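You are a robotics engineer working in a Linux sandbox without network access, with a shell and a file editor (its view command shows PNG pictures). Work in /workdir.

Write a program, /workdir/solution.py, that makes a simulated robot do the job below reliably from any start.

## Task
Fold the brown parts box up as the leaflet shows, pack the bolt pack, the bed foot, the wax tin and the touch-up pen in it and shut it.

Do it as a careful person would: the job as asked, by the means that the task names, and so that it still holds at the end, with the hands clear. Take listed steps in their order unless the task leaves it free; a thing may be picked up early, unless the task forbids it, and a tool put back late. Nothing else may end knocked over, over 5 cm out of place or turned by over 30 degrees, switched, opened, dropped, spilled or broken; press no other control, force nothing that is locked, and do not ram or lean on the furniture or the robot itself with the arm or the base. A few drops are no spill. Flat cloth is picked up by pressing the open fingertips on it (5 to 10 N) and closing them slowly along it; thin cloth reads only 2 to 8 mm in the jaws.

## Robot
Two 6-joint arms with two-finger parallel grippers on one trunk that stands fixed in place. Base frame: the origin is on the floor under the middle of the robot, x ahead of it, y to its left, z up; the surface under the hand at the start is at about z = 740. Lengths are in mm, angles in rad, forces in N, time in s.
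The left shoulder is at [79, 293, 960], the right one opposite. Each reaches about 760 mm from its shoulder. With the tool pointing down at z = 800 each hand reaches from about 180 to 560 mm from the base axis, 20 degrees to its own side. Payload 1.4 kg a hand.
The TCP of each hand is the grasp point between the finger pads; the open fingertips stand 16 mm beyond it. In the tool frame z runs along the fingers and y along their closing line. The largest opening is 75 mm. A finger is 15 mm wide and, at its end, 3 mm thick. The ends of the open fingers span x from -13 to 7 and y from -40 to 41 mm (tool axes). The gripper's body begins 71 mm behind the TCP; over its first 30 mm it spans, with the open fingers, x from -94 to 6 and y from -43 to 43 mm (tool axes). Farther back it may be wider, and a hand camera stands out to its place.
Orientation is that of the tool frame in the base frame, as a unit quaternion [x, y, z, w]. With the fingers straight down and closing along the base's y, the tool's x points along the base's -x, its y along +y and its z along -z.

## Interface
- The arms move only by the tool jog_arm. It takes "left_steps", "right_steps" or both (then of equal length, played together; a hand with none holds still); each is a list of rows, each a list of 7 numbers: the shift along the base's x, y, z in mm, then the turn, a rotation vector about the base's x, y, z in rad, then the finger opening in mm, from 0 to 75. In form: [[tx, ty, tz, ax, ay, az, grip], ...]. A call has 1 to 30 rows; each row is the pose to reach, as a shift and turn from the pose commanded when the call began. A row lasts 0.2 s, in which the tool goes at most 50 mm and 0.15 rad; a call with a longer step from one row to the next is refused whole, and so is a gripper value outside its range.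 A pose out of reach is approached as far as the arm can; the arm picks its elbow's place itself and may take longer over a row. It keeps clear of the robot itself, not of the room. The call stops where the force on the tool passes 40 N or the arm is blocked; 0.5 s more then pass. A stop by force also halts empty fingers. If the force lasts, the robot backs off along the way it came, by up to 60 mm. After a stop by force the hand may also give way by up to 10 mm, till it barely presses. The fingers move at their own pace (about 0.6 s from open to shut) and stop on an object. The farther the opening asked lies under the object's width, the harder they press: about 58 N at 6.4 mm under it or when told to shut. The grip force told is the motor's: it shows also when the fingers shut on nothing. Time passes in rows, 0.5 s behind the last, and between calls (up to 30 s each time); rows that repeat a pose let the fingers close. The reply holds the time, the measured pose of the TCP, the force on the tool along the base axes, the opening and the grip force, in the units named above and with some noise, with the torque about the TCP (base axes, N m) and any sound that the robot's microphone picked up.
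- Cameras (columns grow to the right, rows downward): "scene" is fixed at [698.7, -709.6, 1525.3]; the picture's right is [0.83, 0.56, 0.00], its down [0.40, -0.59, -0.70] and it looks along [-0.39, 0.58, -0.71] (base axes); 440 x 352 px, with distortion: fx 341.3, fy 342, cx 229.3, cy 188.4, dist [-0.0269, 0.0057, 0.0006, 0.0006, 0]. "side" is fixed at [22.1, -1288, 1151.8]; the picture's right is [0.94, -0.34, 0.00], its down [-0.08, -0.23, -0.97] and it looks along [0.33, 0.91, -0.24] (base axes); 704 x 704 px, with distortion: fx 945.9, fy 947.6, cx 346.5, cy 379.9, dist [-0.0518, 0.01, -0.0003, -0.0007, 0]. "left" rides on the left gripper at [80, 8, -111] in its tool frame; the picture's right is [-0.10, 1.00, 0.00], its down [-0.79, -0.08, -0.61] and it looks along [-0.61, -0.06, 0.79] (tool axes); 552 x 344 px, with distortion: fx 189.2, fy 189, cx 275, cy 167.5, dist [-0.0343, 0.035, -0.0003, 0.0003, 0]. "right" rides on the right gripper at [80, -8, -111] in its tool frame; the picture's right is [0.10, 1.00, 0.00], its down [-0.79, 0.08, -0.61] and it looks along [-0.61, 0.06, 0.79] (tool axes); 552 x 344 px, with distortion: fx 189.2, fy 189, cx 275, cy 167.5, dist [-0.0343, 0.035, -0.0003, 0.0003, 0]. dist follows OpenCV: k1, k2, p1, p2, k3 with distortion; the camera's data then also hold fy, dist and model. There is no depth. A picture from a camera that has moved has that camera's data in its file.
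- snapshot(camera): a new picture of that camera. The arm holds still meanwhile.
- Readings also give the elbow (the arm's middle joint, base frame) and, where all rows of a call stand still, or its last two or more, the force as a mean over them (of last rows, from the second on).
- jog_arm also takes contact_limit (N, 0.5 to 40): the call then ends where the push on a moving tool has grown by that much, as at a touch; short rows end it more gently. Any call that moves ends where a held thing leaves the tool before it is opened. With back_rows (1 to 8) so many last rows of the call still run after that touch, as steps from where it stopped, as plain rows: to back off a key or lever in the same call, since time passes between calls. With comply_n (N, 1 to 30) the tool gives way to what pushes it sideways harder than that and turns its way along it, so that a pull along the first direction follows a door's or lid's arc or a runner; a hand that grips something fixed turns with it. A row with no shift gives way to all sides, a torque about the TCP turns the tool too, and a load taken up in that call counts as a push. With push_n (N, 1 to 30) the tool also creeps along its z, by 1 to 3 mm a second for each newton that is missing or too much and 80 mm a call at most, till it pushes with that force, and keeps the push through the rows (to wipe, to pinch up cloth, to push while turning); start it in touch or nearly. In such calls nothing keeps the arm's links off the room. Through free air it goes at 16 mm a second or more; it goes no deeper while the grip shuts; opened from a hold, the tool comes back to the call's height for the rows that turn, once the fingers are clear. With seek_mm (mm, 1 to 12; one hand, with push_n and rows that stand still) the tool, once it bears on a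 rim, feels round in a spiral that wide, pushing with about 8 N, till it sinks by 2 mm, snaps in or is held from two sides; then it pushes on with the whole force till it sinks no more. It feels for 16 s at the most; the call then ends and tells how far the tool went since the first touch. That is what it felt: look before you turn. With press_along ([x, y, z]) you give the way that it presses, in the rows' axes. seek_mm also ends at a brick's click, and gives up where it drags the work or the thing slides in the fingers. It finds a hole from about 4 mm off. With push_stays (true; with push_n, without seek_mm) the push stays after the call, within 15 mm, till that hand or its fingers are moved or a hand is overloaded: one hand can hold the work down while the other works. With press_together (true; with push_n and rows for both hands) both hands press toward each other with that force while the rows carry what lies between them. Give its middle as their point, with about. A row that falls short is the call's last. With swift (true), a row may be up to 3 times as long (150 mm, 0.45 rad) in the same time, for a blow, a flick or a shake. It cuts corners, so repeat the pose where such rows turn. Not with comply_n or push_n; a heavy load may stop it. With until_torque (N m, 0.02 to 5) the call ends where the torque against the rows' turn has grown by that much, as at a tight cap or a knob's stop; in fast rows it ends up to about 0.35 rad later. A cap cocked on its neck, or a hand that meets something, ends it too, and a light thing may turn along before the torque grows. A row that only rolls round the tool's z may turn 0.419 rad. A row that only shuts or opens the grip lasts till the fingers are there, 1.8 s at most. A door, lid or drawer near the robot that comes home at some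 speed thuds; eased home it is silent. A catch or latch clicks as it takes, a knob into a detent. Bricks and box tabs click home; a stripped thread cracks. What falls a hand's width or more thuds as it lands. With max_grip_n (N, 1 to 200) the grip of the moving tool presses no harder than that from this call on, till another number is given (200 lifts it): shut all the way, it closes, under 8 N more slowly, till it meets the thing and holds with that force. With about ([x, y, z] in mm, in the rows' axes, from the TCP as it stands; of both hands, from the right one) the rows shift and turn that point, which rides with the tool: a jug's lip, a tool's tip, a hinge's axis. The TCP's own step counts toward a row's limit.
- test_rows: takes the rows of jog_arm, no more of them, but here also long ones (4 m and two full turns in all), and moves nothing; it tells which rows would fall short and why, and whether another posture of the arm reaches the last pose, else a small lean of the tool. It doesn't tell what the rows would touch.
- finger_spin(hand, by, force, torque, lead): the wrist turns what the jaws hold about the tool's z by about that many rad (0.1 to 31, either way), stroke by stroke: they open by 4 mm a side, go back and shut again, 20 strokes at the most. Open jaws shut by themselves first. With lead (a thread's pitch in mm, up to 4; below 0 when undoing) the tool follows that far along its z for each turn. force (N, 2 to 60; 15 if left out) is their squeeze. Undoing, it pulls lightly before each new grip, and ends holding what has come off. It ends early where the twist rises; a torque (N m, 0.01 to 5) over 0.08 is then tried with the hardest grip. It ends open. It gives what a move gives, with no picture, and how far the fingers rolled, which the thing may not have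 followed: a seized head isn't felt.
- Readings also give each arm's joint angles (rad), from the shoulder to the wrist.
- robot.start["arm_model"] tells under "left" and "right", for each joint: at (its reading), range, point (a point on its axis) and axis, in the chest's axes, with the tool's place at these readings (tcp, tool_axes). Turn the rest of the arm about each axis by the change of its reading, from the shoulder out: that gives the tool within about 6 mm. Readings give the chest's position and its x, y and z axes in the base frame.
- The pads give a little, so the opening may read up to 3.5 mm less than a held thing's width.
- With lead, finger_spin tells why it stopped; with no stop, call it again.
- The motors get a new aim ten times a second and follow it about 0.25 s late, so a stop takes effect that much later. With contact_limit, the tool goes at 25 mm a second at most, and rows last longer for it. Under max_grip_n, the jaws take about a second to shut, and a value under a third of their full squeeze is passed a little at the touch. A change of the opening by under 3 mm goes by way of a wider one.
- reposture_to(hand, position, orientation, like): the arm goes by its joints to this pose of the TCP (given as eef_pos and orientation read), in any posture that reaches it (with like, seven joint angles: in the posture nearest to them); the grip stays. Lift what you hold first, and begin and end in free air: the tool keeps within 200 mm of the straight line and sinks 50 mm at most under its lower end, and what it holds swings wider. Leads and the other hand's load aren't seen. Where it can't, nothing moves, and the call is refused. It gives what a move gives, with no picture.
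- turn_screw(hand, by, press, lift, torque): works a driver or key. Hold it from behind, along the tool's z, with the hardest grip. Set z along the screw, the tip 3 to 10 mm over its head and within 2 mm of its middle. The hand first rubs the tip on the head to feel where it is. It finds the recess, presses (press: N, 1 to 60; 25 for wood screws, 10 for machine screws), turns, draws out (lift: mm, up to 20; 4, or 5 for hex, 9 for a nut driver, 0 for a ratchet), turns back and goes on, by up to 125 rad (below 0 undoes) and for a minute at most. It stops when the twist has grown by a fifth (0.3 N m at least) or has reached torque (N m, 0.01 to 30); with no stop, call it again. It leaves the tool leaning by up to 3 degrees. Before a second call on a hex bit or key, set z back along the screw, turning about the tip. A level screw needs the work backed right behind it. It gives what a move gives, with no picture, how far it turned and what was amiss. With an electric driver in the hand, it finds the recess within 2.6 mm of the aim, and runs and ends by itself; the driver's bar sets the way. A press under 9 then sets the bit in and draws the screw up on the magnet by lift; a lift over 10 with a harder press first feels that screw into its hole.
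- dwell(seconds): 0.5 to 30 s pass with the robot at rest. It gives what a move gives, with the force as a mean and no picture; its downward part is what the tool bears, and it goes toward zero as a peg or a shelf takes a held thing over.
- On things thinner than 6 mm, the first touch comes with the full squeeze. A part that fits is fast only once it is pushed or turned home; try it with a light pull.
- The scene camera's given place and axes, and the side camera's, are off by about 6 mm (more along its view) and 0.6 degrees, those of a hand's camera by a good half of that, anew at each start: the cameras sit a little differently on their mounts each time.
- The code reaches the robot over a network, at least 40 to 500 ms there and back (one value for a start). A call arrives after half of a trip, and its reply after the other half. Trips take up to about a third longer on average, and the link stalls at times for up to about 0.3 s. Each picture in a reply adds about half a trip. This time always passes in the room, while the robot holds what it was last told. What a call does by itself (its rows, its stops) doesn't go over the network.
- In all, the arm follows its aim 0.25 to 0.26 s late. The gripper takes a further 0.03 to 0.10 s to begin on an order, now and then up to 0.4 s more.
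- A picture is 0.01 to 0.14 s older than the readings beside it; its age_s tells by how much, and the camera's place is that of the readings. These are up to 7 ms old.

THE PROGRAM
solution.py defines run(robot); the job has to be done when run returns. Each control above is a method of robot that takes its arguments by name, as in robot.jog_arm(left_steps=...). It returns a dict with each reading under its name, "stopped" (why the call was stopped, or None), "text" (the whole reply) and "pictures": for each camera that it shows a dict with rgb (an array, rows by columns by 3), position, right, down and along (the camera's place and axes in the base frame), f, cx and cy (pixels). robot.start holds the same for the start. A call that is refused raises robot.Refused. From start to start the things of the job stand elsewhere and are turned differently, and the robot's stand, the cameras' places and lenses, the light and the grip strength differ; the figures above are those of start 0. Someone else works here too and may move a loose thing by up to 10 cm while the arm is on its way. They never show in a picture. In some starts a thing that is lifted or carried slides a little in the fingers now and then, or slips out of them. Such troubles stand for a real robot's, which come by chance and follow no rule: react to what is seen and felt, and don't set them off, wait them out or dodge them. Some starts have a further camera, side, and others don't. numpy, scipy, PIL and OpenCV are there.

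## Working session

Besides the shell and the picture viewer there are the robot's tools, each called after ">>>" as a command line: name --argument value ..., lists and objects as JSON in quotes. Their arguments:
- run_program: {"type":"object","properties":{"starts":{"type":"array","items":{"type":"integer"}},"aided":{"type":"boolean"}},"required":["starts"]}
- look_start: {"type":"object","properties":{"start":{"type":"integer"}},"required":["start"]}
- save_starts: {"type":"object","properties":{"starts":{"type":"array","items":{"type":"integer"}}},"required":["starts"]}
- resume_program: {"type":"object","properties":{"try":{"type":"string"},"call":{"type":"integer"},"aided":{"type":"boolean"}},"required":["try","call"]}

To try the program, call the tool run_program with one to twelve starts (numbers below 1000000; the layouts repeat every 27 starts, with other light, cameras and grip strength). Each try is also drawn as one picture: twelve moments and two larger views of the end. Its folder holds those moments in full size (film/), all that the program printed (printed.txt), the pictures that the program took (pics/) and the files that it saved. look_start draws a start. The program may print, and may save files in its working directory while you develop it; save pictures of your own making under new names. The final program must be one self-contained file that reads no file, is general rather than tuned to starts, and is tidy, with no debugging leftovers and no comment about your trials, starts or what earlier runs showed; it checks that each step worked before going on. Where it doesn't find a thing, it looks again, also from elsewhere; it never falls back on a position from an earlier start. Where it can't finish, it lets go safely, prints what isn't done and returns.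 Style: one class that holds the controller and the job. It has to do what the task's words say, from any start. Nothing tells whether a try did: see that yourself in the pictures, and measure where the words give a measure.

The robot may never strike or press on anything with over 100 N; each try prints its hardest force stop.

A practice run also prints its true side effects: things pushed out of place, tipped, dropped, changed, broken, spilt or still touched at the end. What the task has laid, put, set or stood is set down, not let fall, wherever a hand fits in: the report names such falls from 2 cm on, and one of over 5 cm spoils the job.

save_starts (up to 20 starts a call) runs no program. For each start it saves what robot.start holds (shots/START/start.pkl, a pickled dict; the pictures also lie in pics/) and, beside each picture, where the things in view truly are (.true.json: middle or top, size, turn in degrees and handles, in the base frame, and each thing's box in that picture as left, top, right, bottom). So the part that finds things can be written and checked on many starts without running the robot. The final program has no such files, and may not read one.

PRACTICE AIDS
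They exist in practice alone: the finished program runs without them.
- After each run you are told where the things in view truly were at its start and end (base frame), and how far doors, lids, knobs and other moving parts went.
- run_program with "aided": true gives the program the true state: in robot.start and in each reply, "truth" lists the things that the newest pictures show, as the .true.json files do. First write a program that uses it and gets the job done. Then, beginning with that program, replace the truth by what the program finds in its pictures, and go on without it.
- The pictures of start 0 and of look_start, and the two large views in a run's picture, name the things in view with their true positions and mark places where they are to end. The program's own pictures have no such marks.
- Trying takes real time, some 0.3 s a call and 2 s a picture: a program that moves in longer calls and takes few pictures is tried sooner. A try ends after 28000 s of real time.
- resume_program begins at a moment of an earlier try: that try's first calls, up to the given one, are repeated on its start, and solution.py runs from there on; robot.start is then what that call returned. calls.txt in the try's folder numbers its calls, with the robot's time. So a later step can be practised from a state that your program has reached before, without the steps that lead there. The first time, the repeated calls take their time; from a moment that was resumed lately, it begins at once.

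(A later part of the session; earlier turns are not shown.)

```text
truly, parts that move: brown parts box left lid wing turns from 90 (shut) to 0 (open) degrees: 0 at the start, 0 to 0.1 on the way, 0.1 at the end; brown parts box lid turns from 90 (shut) to 0 (open) degrees: -0 at the start, -0.9 to 1.1 on the way, -0 at the end; brown parts box left back ear turns from 90 (shut) to 0 (open) degrees: 0 at the start, -25.5 to 150 on the way, 89.2 at the end; brown parts box back wall turns from 90 (shut) to 0 (open) degrees: -0 at the start, -1.9 to 4.2 on the way, 0.2 at the end; brown parts box lid flap turns from 90 (shut) to 0 (open) degrees: 0 at the start, 0 to 0.3 on the way, 0.3 at the end; brown parts box right lid wing turns from 90 (shut) to 0 (open) degrees: 0 at the start, 0 to 1.3 on the way, 1.1 at the end; brown parts box left front ear turns from 90 (shut) to 0 (open) degrees: -0 at the start, -27.1 to 138.1 on the way, 82.4 at the end; brown parts box left side turns from 90 (shut) to 0 (open) degrees: 0 at the start, -0.1 to 146.7 on the way, 84.9 at the end

start 140: the program ran to its end; ended at 729 s after 435 calls; force stops 0; side effects: none; picture: runs/083_start140/film.png
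truly, at the start (base frame, mm): brown parts box middle [477.0, -34.0, 741.0], turned 13.0 degrees; bolt pack middle [362.0, -337.0, 751.0], turned -41.0 degrees; brown parts box inside top [477.0, -32.0, 743.0], turned 13.0 degrees; bed foot middle [517.0, -426.0, 751.0], turned -96.0 degrees; wax tin middle [611.0, 311.0, 750.0], turned -150.0 degrees; touch-up pen middle [507.0, 395.0, 749.0], turned 85.0 degrees; brown parts box left front ear middle [392.0, -180.0, 741.0], turned to -0.0 degrees (shut 90.0, open 0.0); brown parts box left side middle [363.0, -61.0, 741.0], turned to 0.0 degrees (shut 90.0, open 0.0); brown parts box front wall middle [505.0, -153.0, 741.0], turned to -0.0 degrees (shut 90.0, open 0.0); brown parts box wall top middle [512.0, -181.0, 741.0], turned to -0.0 degrees (shut 90.0, open 0.0); brown parts box inner wall middle [519.0, -209.0, 741.0], turned to 0.0 degrees (shut 90.0, open 0.0); brown parts box left back ear middle [335.0, 58.0, 741.0], turned to 0.0 degrees (shut 90.0, open 0.0); brown parts box lid flap middle [396.0, 308.0, 741.0], turned to 0.0 degrees (shut 90.0, open 0.0); brown parts box right front ear middle [619.0, -126.0, 741.0], turned to -0.0 degrees (shut 90.0, open 0.0); brown parts box back wall middle [449.0, 85.0, 741.0], turned to -0.0 degrees (shut 90.0, open 0.0); brown parts box right side middle [591.0, -7.0, 741.0], turned to 0.0 degrees (shut 90.0, open 0.0)
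truly, at the end (base frame, mm): brown parts box middle [404.0, -5.0, 741.0], turned 0.0 degrees; bolt pack middle [373.0, -460.0, 751.0], turned 0.0 degrees; brown parts box inside top [404.0, -4.0, 743.0], turned 0.0 degrees; bed foot middle [489.0, -457.0, 751.0], turned -135.0 degrees; wax tin middle [611.0, 311.0, 750.0], turned -150.0 degrees; touch-up pen middle [515.0, 407.0, 749.0], turned 90.0 degrees; brown parts box inner wall middle [404.0, -173.0, 784.0], turned to 9.0 degrees (shut 90.0, open 0.0); brown parts box left back ear middle [339.0, 88.0, 770.0], turned to 89.5 degrees (shut 90.0, open 0.0); brown parts box wall top middle [404.0, -151.0, 766.0], turned to 3.8 degrees (shut 90.0, open 0.0); brown parts box back wall middle [404.0, 117.0, 742.0], turned to 0.0 degrees (shut 90.0, open 0.0); brown parts box right back ear middle [473.0, 93.0, 771.0], turned to 78.9 degrees (shut 90.0, open 0.0); brown parts box front wall middle [404.0, -125.0, 753.0], turned to 26.6 degrees (shut 90.0, open 0.0); brown parts box left side middle [310.0, -5.0, 767.0], turned to 84.6 degrees (shut 90.0, open 0.0); brown parts box left front ear middle [339.0, -103.0, 770.0], turned to 82.1 degrees (shut 90.0, open 0.0); brown parts box right front ear middle [471.0, -103.0, 772.0], turned to 82.2 degrees (shut 90.0, open 0.0); brown parts box right side middle [500.0, -5.0, 767.0], turned to 80.2 degrees (shut 90.0, open 0.0)
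truly, parts that move: brown parts box left front ear turns from 90 (shut) to 0 (open) degrees: -0 at the start, -25.9 to 137.7 on the way, 82.1 at the end; brown parts box left side turns from 90 (shut) to 0 (open) degrees: 0 at the start, -0.1 to 146.3 on the way, 84.6 at the end; brown parts box front wall turns from 90 (shut) to 0 (open) degrees: -0 at the start, -2 to 60 on the way, 26.6 at the end; brown parts box wall top turns from 90 (shut) to 0 (open) degrees: -0 at the start, -0 to 14.6 on the way, 3.8 at the end; brown parts box inner wall turns from 90 (shut) to 0 (open) degrees: 0 at the start, 0 to 20.7 on the way, 9 at the end; brown parts box left back ear turns from 90 (shut) to 0 (open) degrees: 0 at the start, -24.6 to 150 on the way, 89.5 at the end; brown parts box lid flap turns from 90 (shut) to 0 (open) degrees: 0 at the start, 0 to 0.4 on the way, 0.4 at the end; brown parts box right front ear turns from 90 (shut) to 0 (open) degrees: -0 at the start, -42.4 to 137.9 on the way, 82.2 at the end

start 142: the program ran to its end; ended at 722 s after 407 calls; force stops 0; side effects: none; picture: runs/083_start142/film.png
truly, at the start (base frame, mm): brown parts box middle [510.0, -180.0, 741.0], turned -12.0 degrees; bolt pack middle [777.0, -364.0, 751.0], turned 168.0 degrees; brown parts box inside top [511.0, -179.0, 743.0], turned -12.0 degrees; bed foot middle [554.0, -534.0, 751.0], turned -45.0 degrees; wax tin middle [598.0, 286.0, 750.0], turned 89.0 degrees; touch-up pen middle [492.0, 261.0, 749.0], turned 84.0 degrees; brown parts box left lid wing middle [458.0, 80.0, 741.0], turned to 0.0 degrees (shut 90.0, open 0.0); brown parts box left back ear middle [422.0, -36.0, 741.0], turned to 0.0 degrees (shut 90.0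, open 0.0); brown parts box left front ear middle [369.0, -275.0, 741.0], turned to -0.0 degrees (shut 90.0, open 0.0); brown parts box left side middle [396.0, -155.0, 741.0], turned to 0.0 degrees (shut 90.0, open 0.0); brown parts box lid middle [562.0, 53.0, 741.0], turned to 0.0 degrees (shut 90.0, open 0.0); brown parts box back wall middle [537.0, -61.0, 741.0], turned to -0.0 degrees (shut 90.0, open 0.0); brown parts box front wall middle [484.0, -300.0, 741.0], turned to -0.0 degrees (shut 90.0, open 0.0); brown parts box wall top middle [478.0, -328.0, 741.0], turned to -0.0 degrees (shut 90.0, open 0.0); brown parts box lid flap middle [586.0, 163.0, 741.0], turned to 0.0 degrees (shut 90.0, open 0.0); brown parts box inner wall middle [471.0, -356.0, 741.0], turned to 0.0 degrees (shut 90.0, open 0.0)
truly, at the end (base frame, mm): brown parts box middle [400.0, -6.0, 741.0], turned 0.0 degrees; bolt pack middle [777.0, -364.0, 751.0], turned 168.0 degrees; brown parts box inside top [400.0, -4.0, 743.0], turned 0.0 degrees; bed foot middle [554.0, -534.0, 751.0], turned -45.0 degrees; wax tin middle [483.0, 440.0, 750.0], turned 137.0 degrees; touch-up pen middle [571.0, 407.0, 749.0], turned 0.0 degrees; brown parts box inner wall middle [401.0, -174.0, 783.0], turned to 9.7 degrees (shut 90.0, open 0.0); brown parts box left back ear middle [333.0, 87.0, 770.0], turned to 89.0 degrees (shut 90.0, open 0.0); brown parts box back wall middle [399.0, 116.0, 742.0], turned to 0.1 degrees (shut 90.0, open 0.0); brown parts box wall top middle [401.0, -151.0, 766.0], turned to 1.2 degrees (shut 90.0, open 0.0); brown parts box right back ear middle [466.0, 92.0, 770.0], turned to 81.0 degrees (shut 90.0, open 0.0); brown parts box front wall middle [400.0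, -125.0, 753.0], turned to 26.8 degrees (shut 90.0, open 0.0); brown parts box left side middle [305.0, -6.0, 767.0], turned to 83.4 degrees (shut 90.0, open 0.0); brown parts box left front ear middle [335.0, -104.0, 770.0], turned to 82.0 degrees (shut 90.0, open 0.0); brown parts box right front ear middle [466.0, -104.0, 770.0], turned to 80.3 degrees (shut 90.0, open 0.0); brown parts box right side middle [495.0, -5.0, 767.0], turned to 82.7 degrees (shut 90.0, open 0.0)
truly, parts that move: brown parts box left lid wing turns from 90 (shut) to 0 (open) degrees: 0 at the start, 0 to 0.6 on the way, 0.4 at the end; brown parts box left back ear turns from 90 (shut) to 0 (open) degrees: 0 at the start, -14.4 to 149.4 on the way, 89 at the end; brown parts box left front ear turns from 90 (shut) to 0 (open) degrees: -0 at the start, -18.3 to 137.6 on the way, 82 at the end; brown parts box left side turns from 90 (shut) to 0 (open) degrees: 0 at the start, -0.2 to 142.8 on the way, 83.4 at the end; brown parts box lid turns from 90 (shut) to 0 (open) degrees: 0 at the start, -0.1 to 1.3 on the way, 0 at the end; brown parts box back wall turns from 90 (shut) to 0 (open) degrees: -0 at the start, -1.4 to 3.5 on the way, 0.1 at the end; brown parts box front wall turns from 90 (shut) to 0 (open) degrees: -0 at the start, -4.3 to 60.4 on the way, 26.8 at the end; brown parts box wall top turns from 90 (shut) to 0 (open) degrees: -0 at the start, -0 to 13.7 on the way, 1.2 at the end

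start 143: the program ran to its end; ended at 754 s after 446 calls; force stops 0; side effects: none; picture: runs/083_start143/film.png
truly, at the start (base frame, mm): brown parts box middle [503.0, -5.0, 741.0], turned 27.0 degrees; bolt pack middle [776.0, -351.0, 751.0], turned 103.0 degrees; brown parts box inside top [503.0, -4.0, 743.0], turned 27.0 degrees; bed foot middle [409.0, -373.0, 751.0], turned 28.0 degrees; wax tin middle [696.0, 442.0, 750.0], turned -170.0 degrees; touch-up pen middle [588.0, 345.0, 749.0], turned 97.0 degrees; brown parts box lid flap middle [344.0, 308.0, 741.0], turned to 0.0 degrees (shut 90.0, open 0.0); brown parts box left side middle [399.0, -58.0, 741.0], turned to 0.0 degrees (shut 90.0, open 0.0); brown parts box left front ear middle [455.0, -168.0, 741.0], turned to -0.0 degrees (shut 90.0, open 0.0); brown parts box left back ear middle [344.0, 50.0, 741.0], turned to 0.0 degrees (shut 90.0, open 0.0); brown parts box lid middle [395.0, 208.0, 741.0], turned to -0.0 degrees (shut 90.0, open 0.0); brown parts box left lid wing middle [298.0, 163.0, 741.0], turned to 0.0 degrees (shut 90.0, open 0.0); brown parts box right lid wing middle [489.0, 260.0, 741.0], turned to 0.0 degrees (shut 90.0, open 0.0); brown parts box front wall middle [559.0, -114.0, 741.0], turned to -0.0 degrees (shut 90.0, open 0.0); brown parts box wall top middle [572.0, -140.0, 741.0], turned to -0.0 degrees (shut 90.0, open 0.0); brown parts box inner wall middle [585.0, -165.0, 741.0], turned to -0.0 degrees (shut 90.0, open 0.0)
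truly, at the end (base frame, mm): brown parts box middle [404.0, -6.0, 741.0], turned -2.0 degrees; bolt pack middle [776.0, -351.0, 751.0], turned 103.0 degrees; brown parts box inside top [404.0, -4.0, 743.0], turned -2.0 degrees; bed foot middle [428.0, -462.0, 751.0], turned 0.0 degrees; wax tin middle [696.0, 442.0, 750.0], turned -170.0 degrees; touch-up pen middle [508.0, 414.0, 749.0], turned 45.0 degrees; brown parts box inner wall middle [399.0, -174.0, 783.0], turned to 9.5 degrees (shut 90.0, open 0.0); brown parts box left back ear middle [340.0, 90.0, 771.0], turned to 89.5 degrees (shut 90.0, open 0.0); brown parts box wall top middle [399.0, -151.0, 766.0], turned to 1.2 degrees (shut 90.0, open 0.0); brown parts box back wall middle [408.0, 116.0, 742.0], turned to 0.1 degrees (shut 90.0, open 0.0); brown parts box right back ear middle [474.0, 91.0, 770.0], turned to 78.0 degrees (shut 90.0, open 0.0); brown parts box front wall middle [400.0, -126.0, 753.0], turned to 26.4 degrees (shut 90.0, open 0.0); brown parts box left side middle [309.0, -3.0, 767.0], turned to 81.4 degrees (shut 90.0, open 0.0); brown parts box right side middle [498.0, -9.0, 767.0], turned to 83.6 degrees (shut 90.0, open 0.0); brown parts box left front ear middle [334.0, -101.0, 771.0], turned to 82.0 degrees (shut 90.0, open 0.0); brown parts box right front ear middle [466.0, -105.0, 770.0], turned to 81.9 degrees (shut 90.0, open 0.0)
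truly, parts that move: brown parts box lid flap turns from 90 (shut) to 0 (open) degrees: 0 at the start, 0 to 0.5 on the way, 0.5 at the end; brown parts box left side turns from 90 (shut) to 0 (open) degrees: 0 at the start, -0.2 to 138.1 on the way, 81.4 at the end; brown parts box left front ear turns from 90 (shut) to 0 (open) degrees: -0 at the start, -5.7 to 137.6 on the way, 82 at the end; brown parts box left back ear turns from 90 (shut) to 0 (open) degrees: 0 at the start, -5.4 to 150.1 on the way, 89.5 at the end; brown parts box lid turns from 90 (shut) to 0 (open) degrees: -0 at the start, -0.7 to 1.4 on the way, 0 at the end; brown parts box left lid wing turns from 90 (shut) to 0 (open) degrees: 0 at the start, 0 to 0.1 on the way, 0 at the end; brown parts box right lid wing turns from 90 (shut) to 0 (open) degrees: 0 at the start, 0 to 1.4 on the way, 1 at the end; brown parts box front wall turns from 90 (shut) to 0 (open) degrees: -0 at the start, -4.4 to 59.8 on the way, 26.4 at the end

start 144: the program ran to its end; ended at 682 s after 378 calls; force stops 0; side effects: none; picture: runs/083_start144/film.png
truly, at the start (base frame, mm): brown parts box middle [318.0, -40.0, 741.0], turned 11.0 degrees; bolt pack middle [678.0, -277.0, 751.0], turned 43.0 degrees; brown parts box inside top [317.0, -38.0, 743.0], turned 11.0 degrees; bed foot middle [442.0, -299.0, 751.0], turned 116.0 degrees; wax tin middle [502.0, 324.0, 750.0], turned -8.0 degrees; touch-up pen middle [328.0, 436.0, 749.0], turned 68.0 degrees; brown parts box right lid wing middle [378.0, 218.0, 741.0], turned to 0.0 degrees (shut 90.0, open 0.0); brown parts box lid middle [274.0, 195.0, 741.0], turned to 0.0 degrees (shut 90.0, open 0.0); brown parts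 box right back ear middle [410.0, 101.0, 741.0], turned to 0.0 degrees (shut 90.0, open 0.0); brown parts box back wall middle [295.0, 80.0, 741.0], turned to -0.0 degrees (shut 90.0, open 0.0); brown parts box lid flap middle [253.0, 306.0, 741.0], turned to 0.0 degrees (shut 90.0, open 0.0); brown parts box left lid wing middle [168.0, 179.0, 741.0], turned to 0.0 degrees (shut 90.0, open 0.0); brown parts box left back ear middle [180.0, 58.0, 741.0], turned to 0.0 degrees (shut 90.0, open 0.0); brown parts box right side middle [433.0, -18.0, 741.0], turned to 0.0 degrees (shut 90.0, open 0.0); brown parts box inner wall middle [351.0, -216.0, 741.0], turned to -0.0 degrees (shut 90.0, open 0.0); brown parts box left side middle [202.0, -61.0, 741.0], turned to 0.0 degrees (shut 90.0, open 0.0)
truly, at the end (base frame, mm): brown parts box middle [393.0, -14.0, 741.0], turned 1.0 degrees; bolt pack middle [678.0, -277.0, 751.0], turned 43.0 degrees; brown parts box inside top [393.0, -12.0, 743.0], turned 1.0 degrees; bed foot middle [448.0, -455.0, 751.0], turned 89.0 degrees; wax tin middle [480.0, 435.0, 750.0], turned -4.0 degrees; touch-up pen middle [328.0, 436.0, 749.0], turned 68.0 degrees; brown parts box inner wall middle [395.0, -180.0, 786.0], turned to 8.0 degrees (shut 90.0, open 0.0); brown parts box left back ear middle [326.0, 79.0, 770.0], turned to 89.0 degrees (shut 90.0, open 0.0); brown parts box wall top middle [395.0, -157.0, 769.0], turned to 1.2 degrees (shut 90.0, open 0.0); brown parts box back wall middle [391.0, 109.0, 742.0], turned to 0.0 degrees (shut 90.0, open 0.0); brown parts box right back ear middle [457.0, 83.0, 769.0], turned to 84.5 degrees (shut 90.0, open 0.0); brown parts box front wall middle [395.0, -132.0, 754.0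], turned to 30.0 degrees (shut 90.0, open 0.0); brown parts box left side middle [299.0, -15.0, 767.0], turned to 84.5 degrees (shut 90.0, open 0.0); brown parts box left front ear middle [329.0, -112.0, 770.0], turned to 82.1 degrees (shut 90.0, open 0.0); brown parts box right front ear middle [459.0, -110.0, 769.0], turned to 82.0 degrees (shut 90.0, open 0.0); brown parts box right side middle [487.0, -12.0, 767.0], turned to 85.2 degrees (shut 90.0, open 0.0)
truly, parts that move: brown parts box right lid wing turns from 90 (shut) to 0 (open) degrees: 0 at the start, 0 to 1.4 on the way, 1.1 at the end; brown parts box lid turns from 90 (shut) to 0 (open) degrees: 0 at the start, 0 to 1.1 on the way, -0 at the end; brown parts box right back ear turns from 90 (shut) to 0 (open) degrees: 0 at the start, -42.6 to 141.7 on the way, 84.5 at the end; brown parts box back wall turns from 90 (shut) to 0 (open) degrees: -0 at the start, -1.4 to 5.5 on the way, 0 at the end; brown parts box lid flap turns from 90 (shut) to 0 (open) degrees: 0 at the start, 0 to 0.5 on the way, 0.4 at the end; brown parts box left lid wing turns from 90 (shut) to 0 (open) degrees: 0 at the start, 0 to 0.5 on the way, 0.4 at the end; brown parts box left back ear turns from 90 (shut) to 0 (open) degrees: 0 at the start, -23.4 to 149.6 on the way, 89 at the end; brown parts box right side turns from 90 (shut) to 0 (open) degrees: 0 at the start, -0.2 to 151.4 on the way, 85.2 at the end

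start 145: the program ran to its end; ended at 722 s after 394 calls; force stops 0; side effects: none; picture: runs/083_start145/film.png
truly, at the start (base frame, mm): brown parts box middle [478.0, -180.0, 741.0], turned -8.0 degrees; bolt pack middle [397.0, -425.0, 751.0], turned 130.0 degrees; brown parts box inside top [479.0, -178.0, 743.0], turned -8.0 degrees; bed foot middle [763.0, -470.0, 751.0], turned -43.0 degrees; wax tin middle [545.0, 379.0, 750.0], turned -124.0 degrees; touch-up pen middle [516.0, 283.0, 749.0], turned 73.0 degrees; brown parts box left side middle [362.0, -164.0, 741.0], turned to 0.0 degrees (shut 90.0, open 0.0); brown parts box left lid wing middle [406.0, 75.0, 741.0], turned to 0.0 degrees (shut 90.0, open 0.0); brown parts box left front ear middle [345.0, -285.0, 741.0], turned to -0.0 degrees (shut 90.0, open 0.0); brown parts box left back ear middle [380.0, -43.0, 741.0], turned to 0.0 degrees (shut 90.0, open 0.0); brown parts box front wall middle [461.0, -301.0, 741.0], turned to -0.0 degrees (shut 90.0, open 0.0); brown parts box wall top middle [457.0, -330.0, 741.0], turned to -0.0 degrees (shut 90.0, open 0.0); brown parts box lid middle [512.0, 57.0, 741.0], turned to 0.0 degrees (shut 90.0, open 0.0); brown parts box inner wall middle [453.0, -358.0, 741.0], turned to 0.0 degrees (shut 90.0, open 0.0); brown parts box back wall middle [496.0, -59.0, 741.0], turned to -0.0 degrees (shut 90.0, open 0.0); brown parts box lid flap middle [528.0, 168.0, 741.0], turned to 0.0 degrees (shut 90.0, open 0.0)
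truly, at the end (base frame, mm): brown parts box middle [397.0, -11.0, 741.0], turned 2.0 degrees; bolt pack middle [426.0, -459.0, 751.0], turned 90.0 degrees; brown parts box inside top [397.0, -10.0, 743.0], turned 2.0 degrees; bed foot middle [763.0, -470.0, 751.0], turned -43.0 degrees; wax tin middle [545.0, 379.0, 750.0], turned -124.0 degrees; touch-up pen middle [612.0, 284.0, 749.0], turned -180.0 degrees; brown parts box inner wall middle [402.0, -181.0, 781.0], turned to 9.8 degrees (shut 90.0, open 0.0); brown parts box left back ear middle [329.0, 80.0, 770.0], turned to 89.4 degrees (shut 90.0, open 0.0); brown parts box back wall middle [394.0, 111.0, 741.0], turned to 0.0 degrees (shut 90.0, open 0.0); brown parts box right back ear middle [461.0, 87.0, 770.0], turned to 82.6 degrees (shut 90.0, open 0.0); brown parts box wall top middle [401.0, -158.0, 764.0], turned to 1.3 degrees (shut 90.0, open 0.0); brown parts box front wall middle [400.0, -131.0, 752.0], turned to 24.7 degrees (shut 90.0, open 0.0); brown parts box left side middle [303.0, -14.0, 767.0], turned to 83.4 degrees (shut 90.0, open 0.0); brown parts box left front ear middle [334.0, -110.0, 770.0], turned to 82.0 degrees (shut 90.0, open 0.0); brown parts box right side middle [492.0, -9.0, 767.0], turned to 83.4 degrees (shut 90.0, open 0.0); brown parts box right front ear middle [466.0, -108.0, 770.0], turned to 79.6 degrees (shut 90.0, open 0.0)
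truly, parts that move: brown parts box left side turns from 90 (shut) to 0 (open) degrees: 0 at the start, -0.2 to 141.9 on the way, 83.4 at the end; brown parts box left lid wing turns from 90 (shut) to 0 (open) degrees: 0 at the start, 0 to 0.4 on the way, 0.3 at the end; brown parts box left front ear turns from 90 (shut) to 0 (open) degrees: -0 at the start, -15.5 to 137.6 on the way, 82 at the end; brown parts box left back ear turns from 90 (shut) to 0 (open) degrees: 0 at the start, -12.4 to 150.1 on the way, 89.4 at the end; brown parts box front wall turns from 90 (shut) to 0 (open) degrees: -0 at the start, -18.8 to 56 on the way, 24.7 at the end; brown parts box wall top turns from 90 (shut) to 0 (open) degrees: -0 at the start, -0 to 13.5 on the way, 1.3 at the end; brown parts box lid turns from 90 (shut) to 0 (open) degrees: 0 at the start, -0.6 to 1.5 on the way, -0 at the end; brown parts box inner wall turns from 90 (shut) to 0 (open) degrees: 0 at the start, 0 to 21.7 on the way, 9.8 at the end

start 146: the program ran to its end; ended at 686 s after 352 calls; force stops 0; side effects: none; picture: runs/083_start146/film.png
truly, at the start (base frame, mm): brown parts box middle [492.0, 16.0, 741.0], turned 32.0 degrees; bolt pack middle [715.0, -306.0, 751.0], turned 132.0 degrees; brown parts box inside top [491.0, 17.0, 743.0], turned 32.0 degrees; bed foot middle [450.0, -399.0, 751.0], turned 98.0 degrees; wax tin middle [457.0, 510.0, 750.0], turned -85.0 degrees; touch-up pen middle [476.0, 415.0, 749.0], turned 58.0 degrees; brown parts box lid middle [366.0, 219.0, 741.0], turned to 0.0 degrees (shut 90.0, open 0.0); brown parts box back wall middle [428.0, 120.0, 741.0], turned to -0.0 degrees (shut 90.0, open 0.0); brown parts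 box left lid wing middle [273.0, 166.0, 741.0], turned to 0.0 degrees (shut 90.0, open 0.0); brown parts box left back ear middle [328.0, 58.0, 741.0], turned to 0.0 degrees (shut 90.0, open 0.0); brown parts box right lid wing middle [456.0, 279.0, 741.0], turned to 0.0 degrees (shut 90.0, open 0.0); brown parts box lid flap middle [307.0, 315.0, 741.0], turned to 0.0 degrees (shut 90.0, open 0.0); brown parts box right back ear middle [527.0, 181.0, 741.0], turned to 0.0 degrees (shut 90.0, open 0.0); brown parts box left side middle [392.0, -46.0, 741.0], turned to 0.0 degrees (shut 90.0, open 0.0); brown parts box right side middle [592.0, 77.0, 741.0], turned to 0.0 degrees (shut 90.0, open 0.0); brown parts box front wall middle [556.0, -88.0, 741.0], turned to -0.0 degrees (shut 90.0, open 0.0)
truly, at the end (base frame, mm): brown parts box middle [387.0, -17.0, 741.0], turned 3.0 degrees; bolt pack middle [715.0, -306.0, 751.0], turned 132.0 degrees; brown parts box inside top [387.0, -15.0, 743.0], turned 3.0 degrees; bed foot middle [447.0, -463.0, 751.0], turned 89.0 degrees; wax tin middle [457.0, 510.0, 750.0], turned -85.0 degrees; touch-up pen middle [476.0, 415.0, 749.0], turned 58.0 degrees; brown parts box inner wall middle [396.0, -183.0, 785.0], turned to 8.6 degrees (shut 90.0, open 0.0); brown parts box left back ear middle [317.0, 73.0, 770.0], turned to 89.0 degrees (shut 90.0, open 0.0); brown parts box wall top middle [395.0, -162.0, 767.0], turned to 3.4 degrees (shut 90.0, open 0.0); brown parts box back wall middle [381.0, 105.0, 742.0], turned to 0.1 degrees (shut 90.0, open 0.0); brown parts box right back ear middle [447.0, 83.0, 769.0], turned to 83.3 degrees (shut 90.0, open 0.0); brown parts box front wall middle [393.0, -136.0, 754.0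], turned to 28.2 degrees (shut 90.0, open 0.0); brown parts box left side middle [294.0, -22.0, 767.0], turned to 84.7 degrees (shut 90.0, open 0.0); brown parts box right side middle [481.0, -12.0, 767.0], turned to 85.4 degrees (shut 90.0, open 0.0); brown parts box left front ear middle [327.0, -118.0, 770.0], turned to 81.8 degrees (shut 90.0, open 0.0); brown parts box right front ear middle [457.0, -111.0, 769.0], turned to 82.3 degrees (shut 90.0, open 0.0)
truly, parts that move: brown parts box lid turns from 90 (shut) to 0 (open) degrees: 0 at the start, -1 to 1.1 on the way, -0 at the end; brown parts box back wall turns from 90 (shut) to 0 (open) degrees: -0 at the start, -2.1 to 5.7 on the way, 0.1 at the end; brown parts box left lid wing turns from 90 (shut) to 0 (open) degrees: 0 at the start, 0 to 0.3 on the way, 0.2 at the end; brown parts box left back ear turns from 90 (shut) to 0 (open) degrees: 0 at the start, -24.8 to 149.7 on the way, 89 at the end; brown parts box right lid wing turns from 90 (shut) to 0 (open) degrees: 0 at the start, 0 to 1.3 on the way, 1.1 at the end; brown parts box lid flap turns from 90 (shut) to 0 (open) degrees: 0 at the start, 0 to 0.4 on the way, 0.3 at the end; brown parts box right back ear turns from 90 (shut) to 0 (open) degrees: 0 at the start, -42.7 to 139.8 on the way, 83.3 at the end; brown parts box left side turns from 90 (shut) to 0 (open) degrees: 0 at the start, -0.1 to 146.4 on the way, 84.7 at the end

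start 148: the program ran to its end; ended at 997 s after 483 calls; force stops 0; side effects: none; picture: runs/083_start148/film.png
truly, at the start (base frame, mm): brown parts box middle [497.0, -41.0, 741.0], turned -26.0 degrees; bolt pack middle [521.0, -368.0, 751.0], turned -1.0 degrees; brown parts box inside top [498.0, -39.0, 743.0], turned -26.0 degrees; bed foot middle [401.0, -446.0, 751.0], turned -60.0 degrees; wax tin middle [371.0, 194.0, 750.0], turned -58.0 degrees; touch-up pen middle [371.0, 299.0, 749.0], turned 131.0 degrees; brown parts box left side middle [392.0, 11.0, 741.0], turned to 0.0 degrees (shut 90.0, open 0.0); brown parts box left back ear middle [446.0, 120.0, 741.0], turned to 0.0 degrees (shut 90.0, open 0.0); brown parts box left front ear middle [338.0, -99.0, 741.0], turned to -0.0 degrees (shut 90.0, open 0.0); brown parts box left lid wing middle [508.0, 224.0, 741.0], turned to 0.0 degrees (shut 90.0, open 0.0); brown parts box back wall middle [551.0, 69.0, 741.0], turned to -0.0 degrees (shut 90.0, open 0.0); brown parts box front wall middle [443.0, -150.0, 741.0], turned to -0.0 degrees (shut 90.0, open 0.0); brown parts box wall top middle [430.0, -176.0, 741.0], turned to -0.0 degrees (shut 90.0, open 0.0); brown parts box inner wall middle [417.0, -202.0, 741.0], turned to 0.0 degrees (shut 90.0, open 0.0); brown parts box lid middle [603.0, 174.0, 741.0], turned to 0.0 degrees (shut 90.0, open 0.0); brown parts box right side middle [602.0, -93.0, 741.0], turned to 0.0 degrees (shut 90.0, open 0.0)
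truly, at the end (base frame, mm): brown parts box middle [402.0, -6.0, 741.0], turned 1.0 degrees; bolt pack middle [522.0, -453.0, 751.0], turned 45.0 degrees; brown parts box inside top [402.0, -4.0, 743.0], turned 1.0 degrees; bed foot middle [401.0, -446.0, 751.0], turned -60.0 degrees; wax tin middle [368.0, 438.0, 750.0], turned 8.0 degrees; touch-up pen middle [486.0, 440.0, 749.0], turned 90.0 degrees; brown parts box inner wall middle [406.0, -175.0, 781.0], turned to 9.2 degrees (shut 90.0, open 0.0); brown parts box left back ear middle [336.0, 87.0, 769.0], turned to 89.3 degrees (shut 90.0, open 0.0); brown parts box back wall middle [400.0, 117.0, 742.0], turned to 0.0 degrees (shut 90.0, open 0.0); brown parts box wall top middle [405.0, -152.0, 765.0], turned to 1.4 degrees (shut 90.0, open 0.0); brown parts box right back ear middle [468.0, 93.0, 771.0], turned to 81.6 degrees (shut 90.0, open 0.0); brown parts box front wall middle [405.0, -126.0, 752.0], turned to 25.3 degrees (shut 90.0, open 0.0); brown parts box left side middle [309.0, -7.0, 767.0], turned to 85.2 degrees (shut 90.0, open 0.0); brown parts box left front ear middle [340.0, -104.0, 769.0], turned to 82.1 degrees (shut 90.0, open 0.0); brown parts box right front ear middle [471.0, -103.0, 771.0], turned to 80.4 degrees (shut 90.0, open 0.0); brown parts box right side middle [498.0, -4.0, 767.0], turned to 81.5 degrees (shut 90.0, open 0.0)
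truly, parts that move: brown parts box left side turns from 90 (shut) to 0 (open) degrees: 0 at the start, -0.2 to 146.4 on the way, 85.2 at the end; brown parts box left back ear turns from 90 (shut) to 0 (open) degrees: 0 at the start, -24.7 to 150.1 on the way, 89.3 at the end; brown parts box left front ear turns from 90 (shut) to 0 (open) degrees: -0 at the start, -26.1 to 137.7 on the way, 82.1 at the end; brown parts box left lid wing turns from 90 (shut) to 0 (open) degrees: 0 at the start, 0 to 0.4 on the way, 0.4 at the end; brown parts box back wall turns from 90 (shut) to 0 (open) degrees: -0 at the start, -2.2 to 5.4 on the way, 0 at the end; brown parts box front wall turns from 90 (shut) to 0 (open) degrees: -0 at the start, -3.4 to 56.4 on the way, 25.3 at the end; brown parts box wall top turns from 90 (shut) to 0 (open) degrees: -0 at the start, -0 to 14.1 on the way, 1.4 at the end; brown parts box inner wall turns from 90 (shut) to 0 (open) degrees: 0 at the start, 0 to 20.9 on the way, 9.2 at the end

start 158: the program ran to its end; ended at 752 s after 438 calls; force stops 0; side effects: none; picture: runs/083_start158/film.png
truly, at the start (base frame, mm): brown parts box middle [507.0, -58.0, 741.0], turned 2.0 degrees; bolt pack middle [514.0, -434.0, 751.0], turned -30.0 degrees; brown parts box inside top [506.0, -56.0, 743.0], turned 2.0 degrees; bed foot middle [378.0, -322.0, 751.0], turned 94.0 degrees; wax tin middle [778.0, 403.0, 750.0], turned -121.0 degrees; touch-up pen middle [455.0, 452.0, 749.0], turned 62.0 degrees; brown parts box left front ear middle [395.0, -185.0, 741.0], turned to -0.0 degrees (shut 90.0, open 0.0); brown parts box left side middle [389.0, -63.0, 741.0], turned to 0.0 degrees (shut 90.0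, open 0.0); brown parts box front wall middle [512.0, -180.0, 741.0], turned to -0.0 degrees (shut 90.0, open 0.0); brown parts box wall top middle [513.0, -209.0, 741.0], turned to -0.0 degrees (shut 90.0, open 0.0); brown parts box inner wall middle [514.0, -237.0, 741.0], turned to 0.0 degrees (shut 90.0, open 0.0); brown parts box left back ear middle [384.0, 59.0, 741.0], turned to 0.0 degrees (shut 90.0, open 0.0); brown parts box back wall middle [501.0, 64.0, 741.0], turned to -0.0 degrees (shut 90.0, open 0.0); brown parts box right front ear middle [629.0, -175.0, 741.0], turned to -0.0 degrees (shut 90.0, open 0.0); brown parts box lid flap middle [492.0, 293.0, 741.0], turned to 0.0 degrees (shut 90.0, open 0.0); brown parts box right side middle [624.0, -53.0, 741.0], turned to 0.0 degrees (shut 90.0, open 0.0)
truly, at the end (base frame, mm): brown parts box middle [399.0, 1.0, 741.0], turned 0.0 degrees; bolt pack middle [453.0, -455.0, 751.0], turned -90.0 degrees; brown parts box inside top [399.0, 3.0, 743.0], turned 0.0 degrees; bed foot middle [365.0, -460.0, 751.0], turned 90.0 degrees; wax tin middle [778.0, 403.0, 750.0], turned -121.0 degrees; touch-up pen middle [455.0, 452.0, 749.0], turned 62.0 degrees; brown parts box inner wall middle [398.0, -167.0, 783.0], turned to 10.0 degrees (shut 90.0, open 0.0); brown parts box left back ear middle [335.0, 96.0, 769.0], turned to 89.2 degrees (shut 90.0, open 0.0); brown parts box wall top middle [398.0, -144.0, 766.0], turned to 1.2 degrees (shut 90.0, open 0.0); brown parts box back wall middle [400.0, 124.0, 742.0], turned to 0.0 degrees (shut 90.0, open 0.0); brown parts box right back ear middle [468.0, 99.0, 771.0], turned to 79.5 degrees (shut 90.0, open 0.0); brown parts box front wall middle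 [398.0, -118.0, 753.0], turned to 26.3 degrees (shut 90.0, open 0.0); brown parts box left side middle [306.0, 2.0, 767.0], turned to 85.0 degrees (shut 90.0, open 0.0); brown parts box left front ear middle [334.0, -95.0, 769.0], turned to 81.9 degrees (shut 90.0, open 0.0); brown parts box right front ear middle [465.0, -98.0, 771.0], turned to 79.7 degrees (shut 90.0, open 0.0); brown parts box right side middle [495.0, 1.0, 767.0], turned to 81.5 degrees (shut 90.0, open 0.0)
truly, parts that move: brown parts box left front ear turns from 90 (shut) to 0 (open) degrees: -0 at the start, -27.9 to 137.4 on the way, 81.9 at the end; brown parts box left side turns from 90 (shut) to 0 (open) degrees: 0 at the start, -0.1 to 147.3 on the way, 85 at the end; brown parts box front wall turns from 90 (shut) to 0 (open) degrees: -0 at the start, -4.3 to 59.3 on the way, 26.3 at the end; brown parts box wall top turns from 90 (shut) to 0 (open) degrees: -0 at the start, -0 to 13.9 on the way, 1.2 at the end; brown parts box inner wall turns from 90 (shut) to 0 (open) degrees: 0 at the start, 0 to 22.5 on the way, 10 at the end; brown parts box left back ear turns from 90 (shut) to 0 (open) degrees: 0 at the start, -27.6 to 149.8 on the way, 89.2 at the end; brown parts box back wall turns from 90 (shut) to 0 (open) degrees: -0 at the start, -1.7 to 5.3 on the way, 0 at the end; brown parts box right front ear turns from 90 (shut) to 0 (open) degrees: -0 at the start, -42.3 to 133.8 on the way, 79.7 at the end

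start 161: the program ran to its end; ended at 747 s after 453 calls; force stops 1, the hardest at 40 N; side effects: none; picture: runs/083_start161/film.png
truly, at the start (base frame, mm): brown parts box middle [379.0, 116.0, 741.0], turned 162.0 degrees; bolt pack middle [659.0, -207.0, 751.0], turned 8.0 degrees; brown parts box inside top [379.0, 114.0, 743.0], turned 162.0 degrees; bed foot middle [482.0, -290.0, 751.0], turned -94.0 degrees; wax tin middle [345.0, 539.0, 750.0], turned 41.0 degrees; touch-up pen middle [382.0, 400.0, 749.0], turned 122.0 degrees; brown parts box right side middle [268.0, 152.0, 741.0], turned to 0.0 degrees (shut 90.0, open 0.0); brown parts box right front ear middle [306.0, 269.0, 741.0], turned to -0.0 degrees (shut 90.0, open 0.0); brown parts box front wall middle [417.0, 232.0, 741.0], turned to -0.0 degrees (shut 90.0, open 0.0); brown parts box right back ear middle [231.0, 36.0, 741.0], turned to 0.0 degrees (shut 90.0, open 0.0); brown parts box wall top middle [426.0, 260.0, 741.0], turned to -0.0 degrees (shut 90.0, open 0.0); brown parts box lid flap middle [271.0, -219.0, 741.0], turned to 0.0 degrees (shut 90.0, open 0.0); brown parts box inner wall middle [434.0, 287.0, 741.0], turned to 0.0 degrees (shut 90.0, open 0.0); brown parts box back wall middle [342.0, 0.0, 741.0], turned to -0.0 degrees (shut 90.0, open 0.0); brown parts box left side middle [491.0, 80.0, 741.0], turned to 0.0 degrees (shut 90.0, open 0.0); brown parts box left lid wing middle [407.0, -148.0, 741.0], turned to 0.0 degrees (shut 90.0, open 0.0)
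truly, at the end (base frame, mm): brown parts box middle [403.0, 5.0, 741.0], turned -179.0 degrees; bolt pack middle [659.0, -207.0, 751.0], turned 8.0 degrees; brown parts box inside top [403.0, 3.0, 743.0], turned -179.0 degrees; bed foot middle [484.0, -430.0, 751.0], turned -88.0 degrees; wax tin middle [345.0, 539.0, 750.0], turned 41.0 degrees; touch-up pen middle [401.0, 438.0, 749.0], turned 90.0 degrees; brown parts box inner wall middle [400.0, 173.0, 784.0], turned to 8.3 degrees (shut 90.0, open 0.0); brown parts box right back ear middle [339.0, -90.0, 770.0], turned to 88.6 degrees (shut 90.0, open 0.0); brown parts box wall top middle [400.0, 150.0, 767.0], turned to 1.1 degrees (shut 90.0, open 0.0); brown parts box back wall middle [405.0, -117.0, 742.0], turned to 0.0 degrees (shut 90.0, open 0.0); brown parts box left back ear middle [471.0, -92.0, 770.0], turned to 80.6 degrees (shut 90.0, open 0.0); brown parts box front wall middle [401.0, 124.0, 753.0], turned to 27.8 degrees (shut 90.0, open 0.0); brown parts box right side middle [309.0, 3.0, 767.0], turned to 84.7 degrees (shut 90.0, open 0.0); brown parts box right front ear middle [336.0, 101.0, 770.0], turned to 82.1 degrees (shut 90.0, open 0.0); brown parts box left front ear middle [467.0, 104.0, 770.0], turned to 81.7 degrees (shut 90.0, open 0.0); brown parts box left side middle [497.0, 7.0, 767.0], turned to 83.1 degrees (shut 90.0, open 0.0)
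truly, parts that move: brown parts box right side turns from 90 (shut) to 0 (open) degrees: 0 at the start, -0.1 to 146.3 on the way, 84.7 at the end; brown parts box right front ear turns from 90 (shut) to 0 (open) degrees: -0 at the start, -25.9 to 137.7 on the way, 82.1 at the end; brown parts box front wall turns from 90 (shut) to 0 (open) degrees: -0 at the start, -0.1 to 62.7 on the way, 27.8 at the end; brown parts box right back ear turns from 90 (shut) to 0 (open) degrees: 0 at the start, -24.5 to 149.6 on the way, 88.6 at the end; brown parts box wall top turns from 90 (shut) to 0 (open) degrees: -0 at the start, -0 to 14.3 on the way, 1.1 at the end; brown parts box lid flap turns from 90 (shut) to 0 (open) degrees: 0 at the start, 0 to 0.4 on the way, 0.4 at the end; brown parts box inner wall turns from 90 (shut) to 0 (open) degrees: 0 at the start, 0 to 19.9 on the way, 8.3 at the end; brown parts box back wall turns from 90 (shut) to 0 (open) degrees: -0 at the start, -2 to 5.7 on the way, 0 at the end
```

```bash
cd /workdir; python3 sm.py 83
```

```text
start135 t567 r619 c39 Apen sl Lfe+:20 +:36 Fside+:91 Lfe-:21 +:36 Fside-:88 sl Tfe:82/82 Tbe:82/89 +:82/89 Rfront[M322 File "solution.py", line 2089, in achieve; File "solution.py", line 1138, in observe; File "solution.py", line 1133, in glance; File "solution.py", line 2322, in update; File "solution.py", line 1120, in update; shapes = [{name: angle} for angle in range(-16, 121, 8)] + CURLS * (name == "front" and self.angles["top"] > 20); TypeError: can't multiply sequence by non-int of type 'numpy.bool']
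start137 t632 r685 c50 Afoot Atin Apen sl Lfe+:20 +:36 Fside+:90 Lfe-:21 +:36 Fside-:88 sl Tfe:81/82 Tbe:86/90 Rfront[M359 File "solution.py", line 2089, in achieve; File "solution.py", line 1138, in observe; File "solution.py", line 1133, in glance; File "solution.py", line 2322, in update; File "solution.py", line 1120, in update; shapes = [{name: angle} for angle in range(-16, 121, 8)] + CURLS * (name == "front" and self.angles["top"] > 20); TypeError: can't multiply sequence by non-int of type 'numpy.bool']
start139 t626 r685 c49 Apack Apen sl Lfe+:20 +:27 Fside+:91 Lfe-:3 +:23 +:34 Fside-:88[M211 OOR] sl + Tfe:80/82 Tbe:87/89 Rfront[M361 File "solution.py", line 2089, in achieve; File "solution.py", line 1138, in observe; File "solution.py", line 1133, in glance; File "solution.py", line 2322, in update; File "solution.py", line 1120, in update; shapes = [{name: angle} for angle in range(-16, 121, 8)] + CURLS * (name == "front" and self.angles["top"] > 20); TypeError: can't multiply sequence by non-int of type 'numpy.bool']
start140 t667 r715 c49 Apack Afoot Apen sl Lfe+:19 +:34 Fside+:90 Lfe-:20 +:36 Fside-:88 sl Tfe:82/82 Tbe:79/90 sl Rfront[M388 File "solution.py", line 2089, in achieve; File "solution.py", line 1138, in observe; File "solution.py", line 1133, in glance; File "solution.py", line 2322, in update; File "solution.py", line 1120, in update; shapes = [{name: angle} for angle in range(-16, 121, 8)] + CURLS * (name == "front" and self.angles["top"] > 20); TypeError: can't multiply sequence by non-int of type 'numpy.bool']
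start142 t662 r698 c47 Atin Apen sl Lfe+:20 +:34 Fside+:90 sl Lfe-:21 +:37 Fside-:85 sl Tfe:80/82 Tbe:81/89 sl Rfront[M365 File "solution.py", line 2089, in achieve; File "solution.py", line 1138, in observe; File "solution.py", line 1133, in glance; File "solution.py", line 2322, in update; File "solution.py", line 1120, in update; shapes = [{name: angle} for angle in range(-16, 121, 8)] + CURLS * (name == "front" and self.angles["top"] > 20); TypeError: can't multiply sequence by non-int of type 'numpy.bool']
start143 t692 r745 c47 Afoot Apen sl Lfe+:0 +:5 +:23 +:34 Fside+:90 sl Lfe-:21 +:32 Fside-:82 sl Tfe:82/82 Tbe:78/90 sl Rfront[M403 File "solution.py", line 2089, in achieve; File "solution.py", line 1138, in observe; File "solution.py", line 1133, in glance; File "solution.py", line 2322, in update; File "solution.py", line 1120, in update; shapes = [{name: angle} for angle in range(-16, 121, 8)] + CURLS * (name == "front" and self.angles["top"] > 20); TypeError: can't multiply sequence by non-int of type 'numpy.bool']
start144 t622 r669 c49 Afoot Atin Apen sl Lfe+:21 +:35 Fside+:91 Lfe-:20 +:35 Fside-:87 sl Tfe:81/82 Tbe:85/89 Rfront[M334 File "solution.py", line 2089, in achieve; File "solution.py", line 1138, in observe; File "solution.py", line 1133, in glance; File "solution.py", line 2322, in update; File "solution.py", line 1120, in update; shapes = [{name: angle} for angle in range(-16, 121, 8)] + CURLS * (name == "front" and self.angles["top"] > 20); TypeError: can't multiply sequence by non-int of type 'numpy.bool']
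start145 t659 r705 c43 Apack Apen sl Lfe+:20 +:31 Fside+:90 sl Lfe-:21 +:36 Fside-:85 sl Tfe:80/82[M262 obs.84e10] Tbe:83/89[M307 obs.81e11] Rfront[M354 File "solution.py", line 2089, in achieve; File "solution.py", line 1138, in observe; File "solution.py", line 1133, in glance; File "solution.py", line 2322, in update; File "solution.py", line 1120, in update; shapes = [{name: angle} for angle in range(-16, 121, 8)] + CURLS * (name == "front" and self.angles["top"] > 20); TypeError: can't multiply sequence by non-int of type 'numpy.bool']
start146 t625 r669 c41 Afoot sl + Lfe+:21 +:35 Fside+:91 Lfe-:21 +:31 Fside-:88 sl Tfe:82/82 Tbe:83/89 Rfront[M312 File "solution.py", line 2089, in achieve; File "solution.py", line 1138, in observe; File "solution.py", line 1133, in glance; File "solution.py", line 2322, in update; File "solution.py", line 1120, in update; shapes = [{name: angle} for angle in range(-16, 121, 8)] + CURLS * (name == "front" and self.angles["top"] > 20); TypeError: can't multiply sequence by non-int of type 'numpy.bool']
start148 t926 r859 c55 Apack Atin Apen sl +[M127 OOR] Lfe+:20 +:21 +:36 Fside+:90 sl Lfe-:20 +:36 Fside-:88 sl Tfe:80/82 Tbe:82/89 sl Rfront[M442 File "solution.py", line 2089, in achieve; File "solution.py", line 1138, in observe; File "solution.py", line 1133, in glance; File "solution.py", line 2322, in update; File "solution.py", line 1120, in update; shapes = [{name: angle} for angle in range(-16, 121, 8)] + CURLS * (name == "front" and self.angles["top"] > 20); TypeError: can't multiply sequence by non-int of type 'numpy.bool']
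start158 t693 r771 c51 Apack[M26 47 ['stopped in row 2 (right hand): the held thing left the tool; the co; an item slipped from fingers] + Afoot sl Lfe+:20 +:36 Fside+:90 Lfe-:21 +:37 Fside-:88 sl Tfe:80/82 Tbe:80/38 +:80/89 sl Rfront[M393 File "solution.py", line 2089, in achieve; File "solution.py", line 1138, in observe; File "solution.py", line 1133, in glance; File "solution.py", line 2322, in update; File "solution.py", line 1120, in update; shapes = [{name: angle} for angle in range(-16, 121, 8)] + CURLS * (name == "front" and self.angles["top"] > 20); TypeError: can't multiply sequence by non-int of type 'numpy.bool']
start161 t691 r768 c52 Afoot Apen sl Lfe+:-1[M102 no hand can reach fe+] sl[M112 119 ['stopped in row 13 (right hand): the force on the tool passed its l; a hand met something] + +:20 +:35 Fside+:90 sl Lfe-:21 +:35 Fside-:87 sl Tfe:81/82 Tbe:81/89 sl Rfront[M410 File "solution.py", line 2089, in achieve; File "solution.py", line 1138, in observe; File "solution.py", line 1133, in glance; File "solution.py", line 2322, in update; File "solution.py", line 1120, in update; shapes = [{name: angle} for angle in range(-16, 121, 8)] + CURLS * (name == "front" and self.angles["top"] > 20); TypeError: can't multiply sequence by non-int of type 'numpy.bool']
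```

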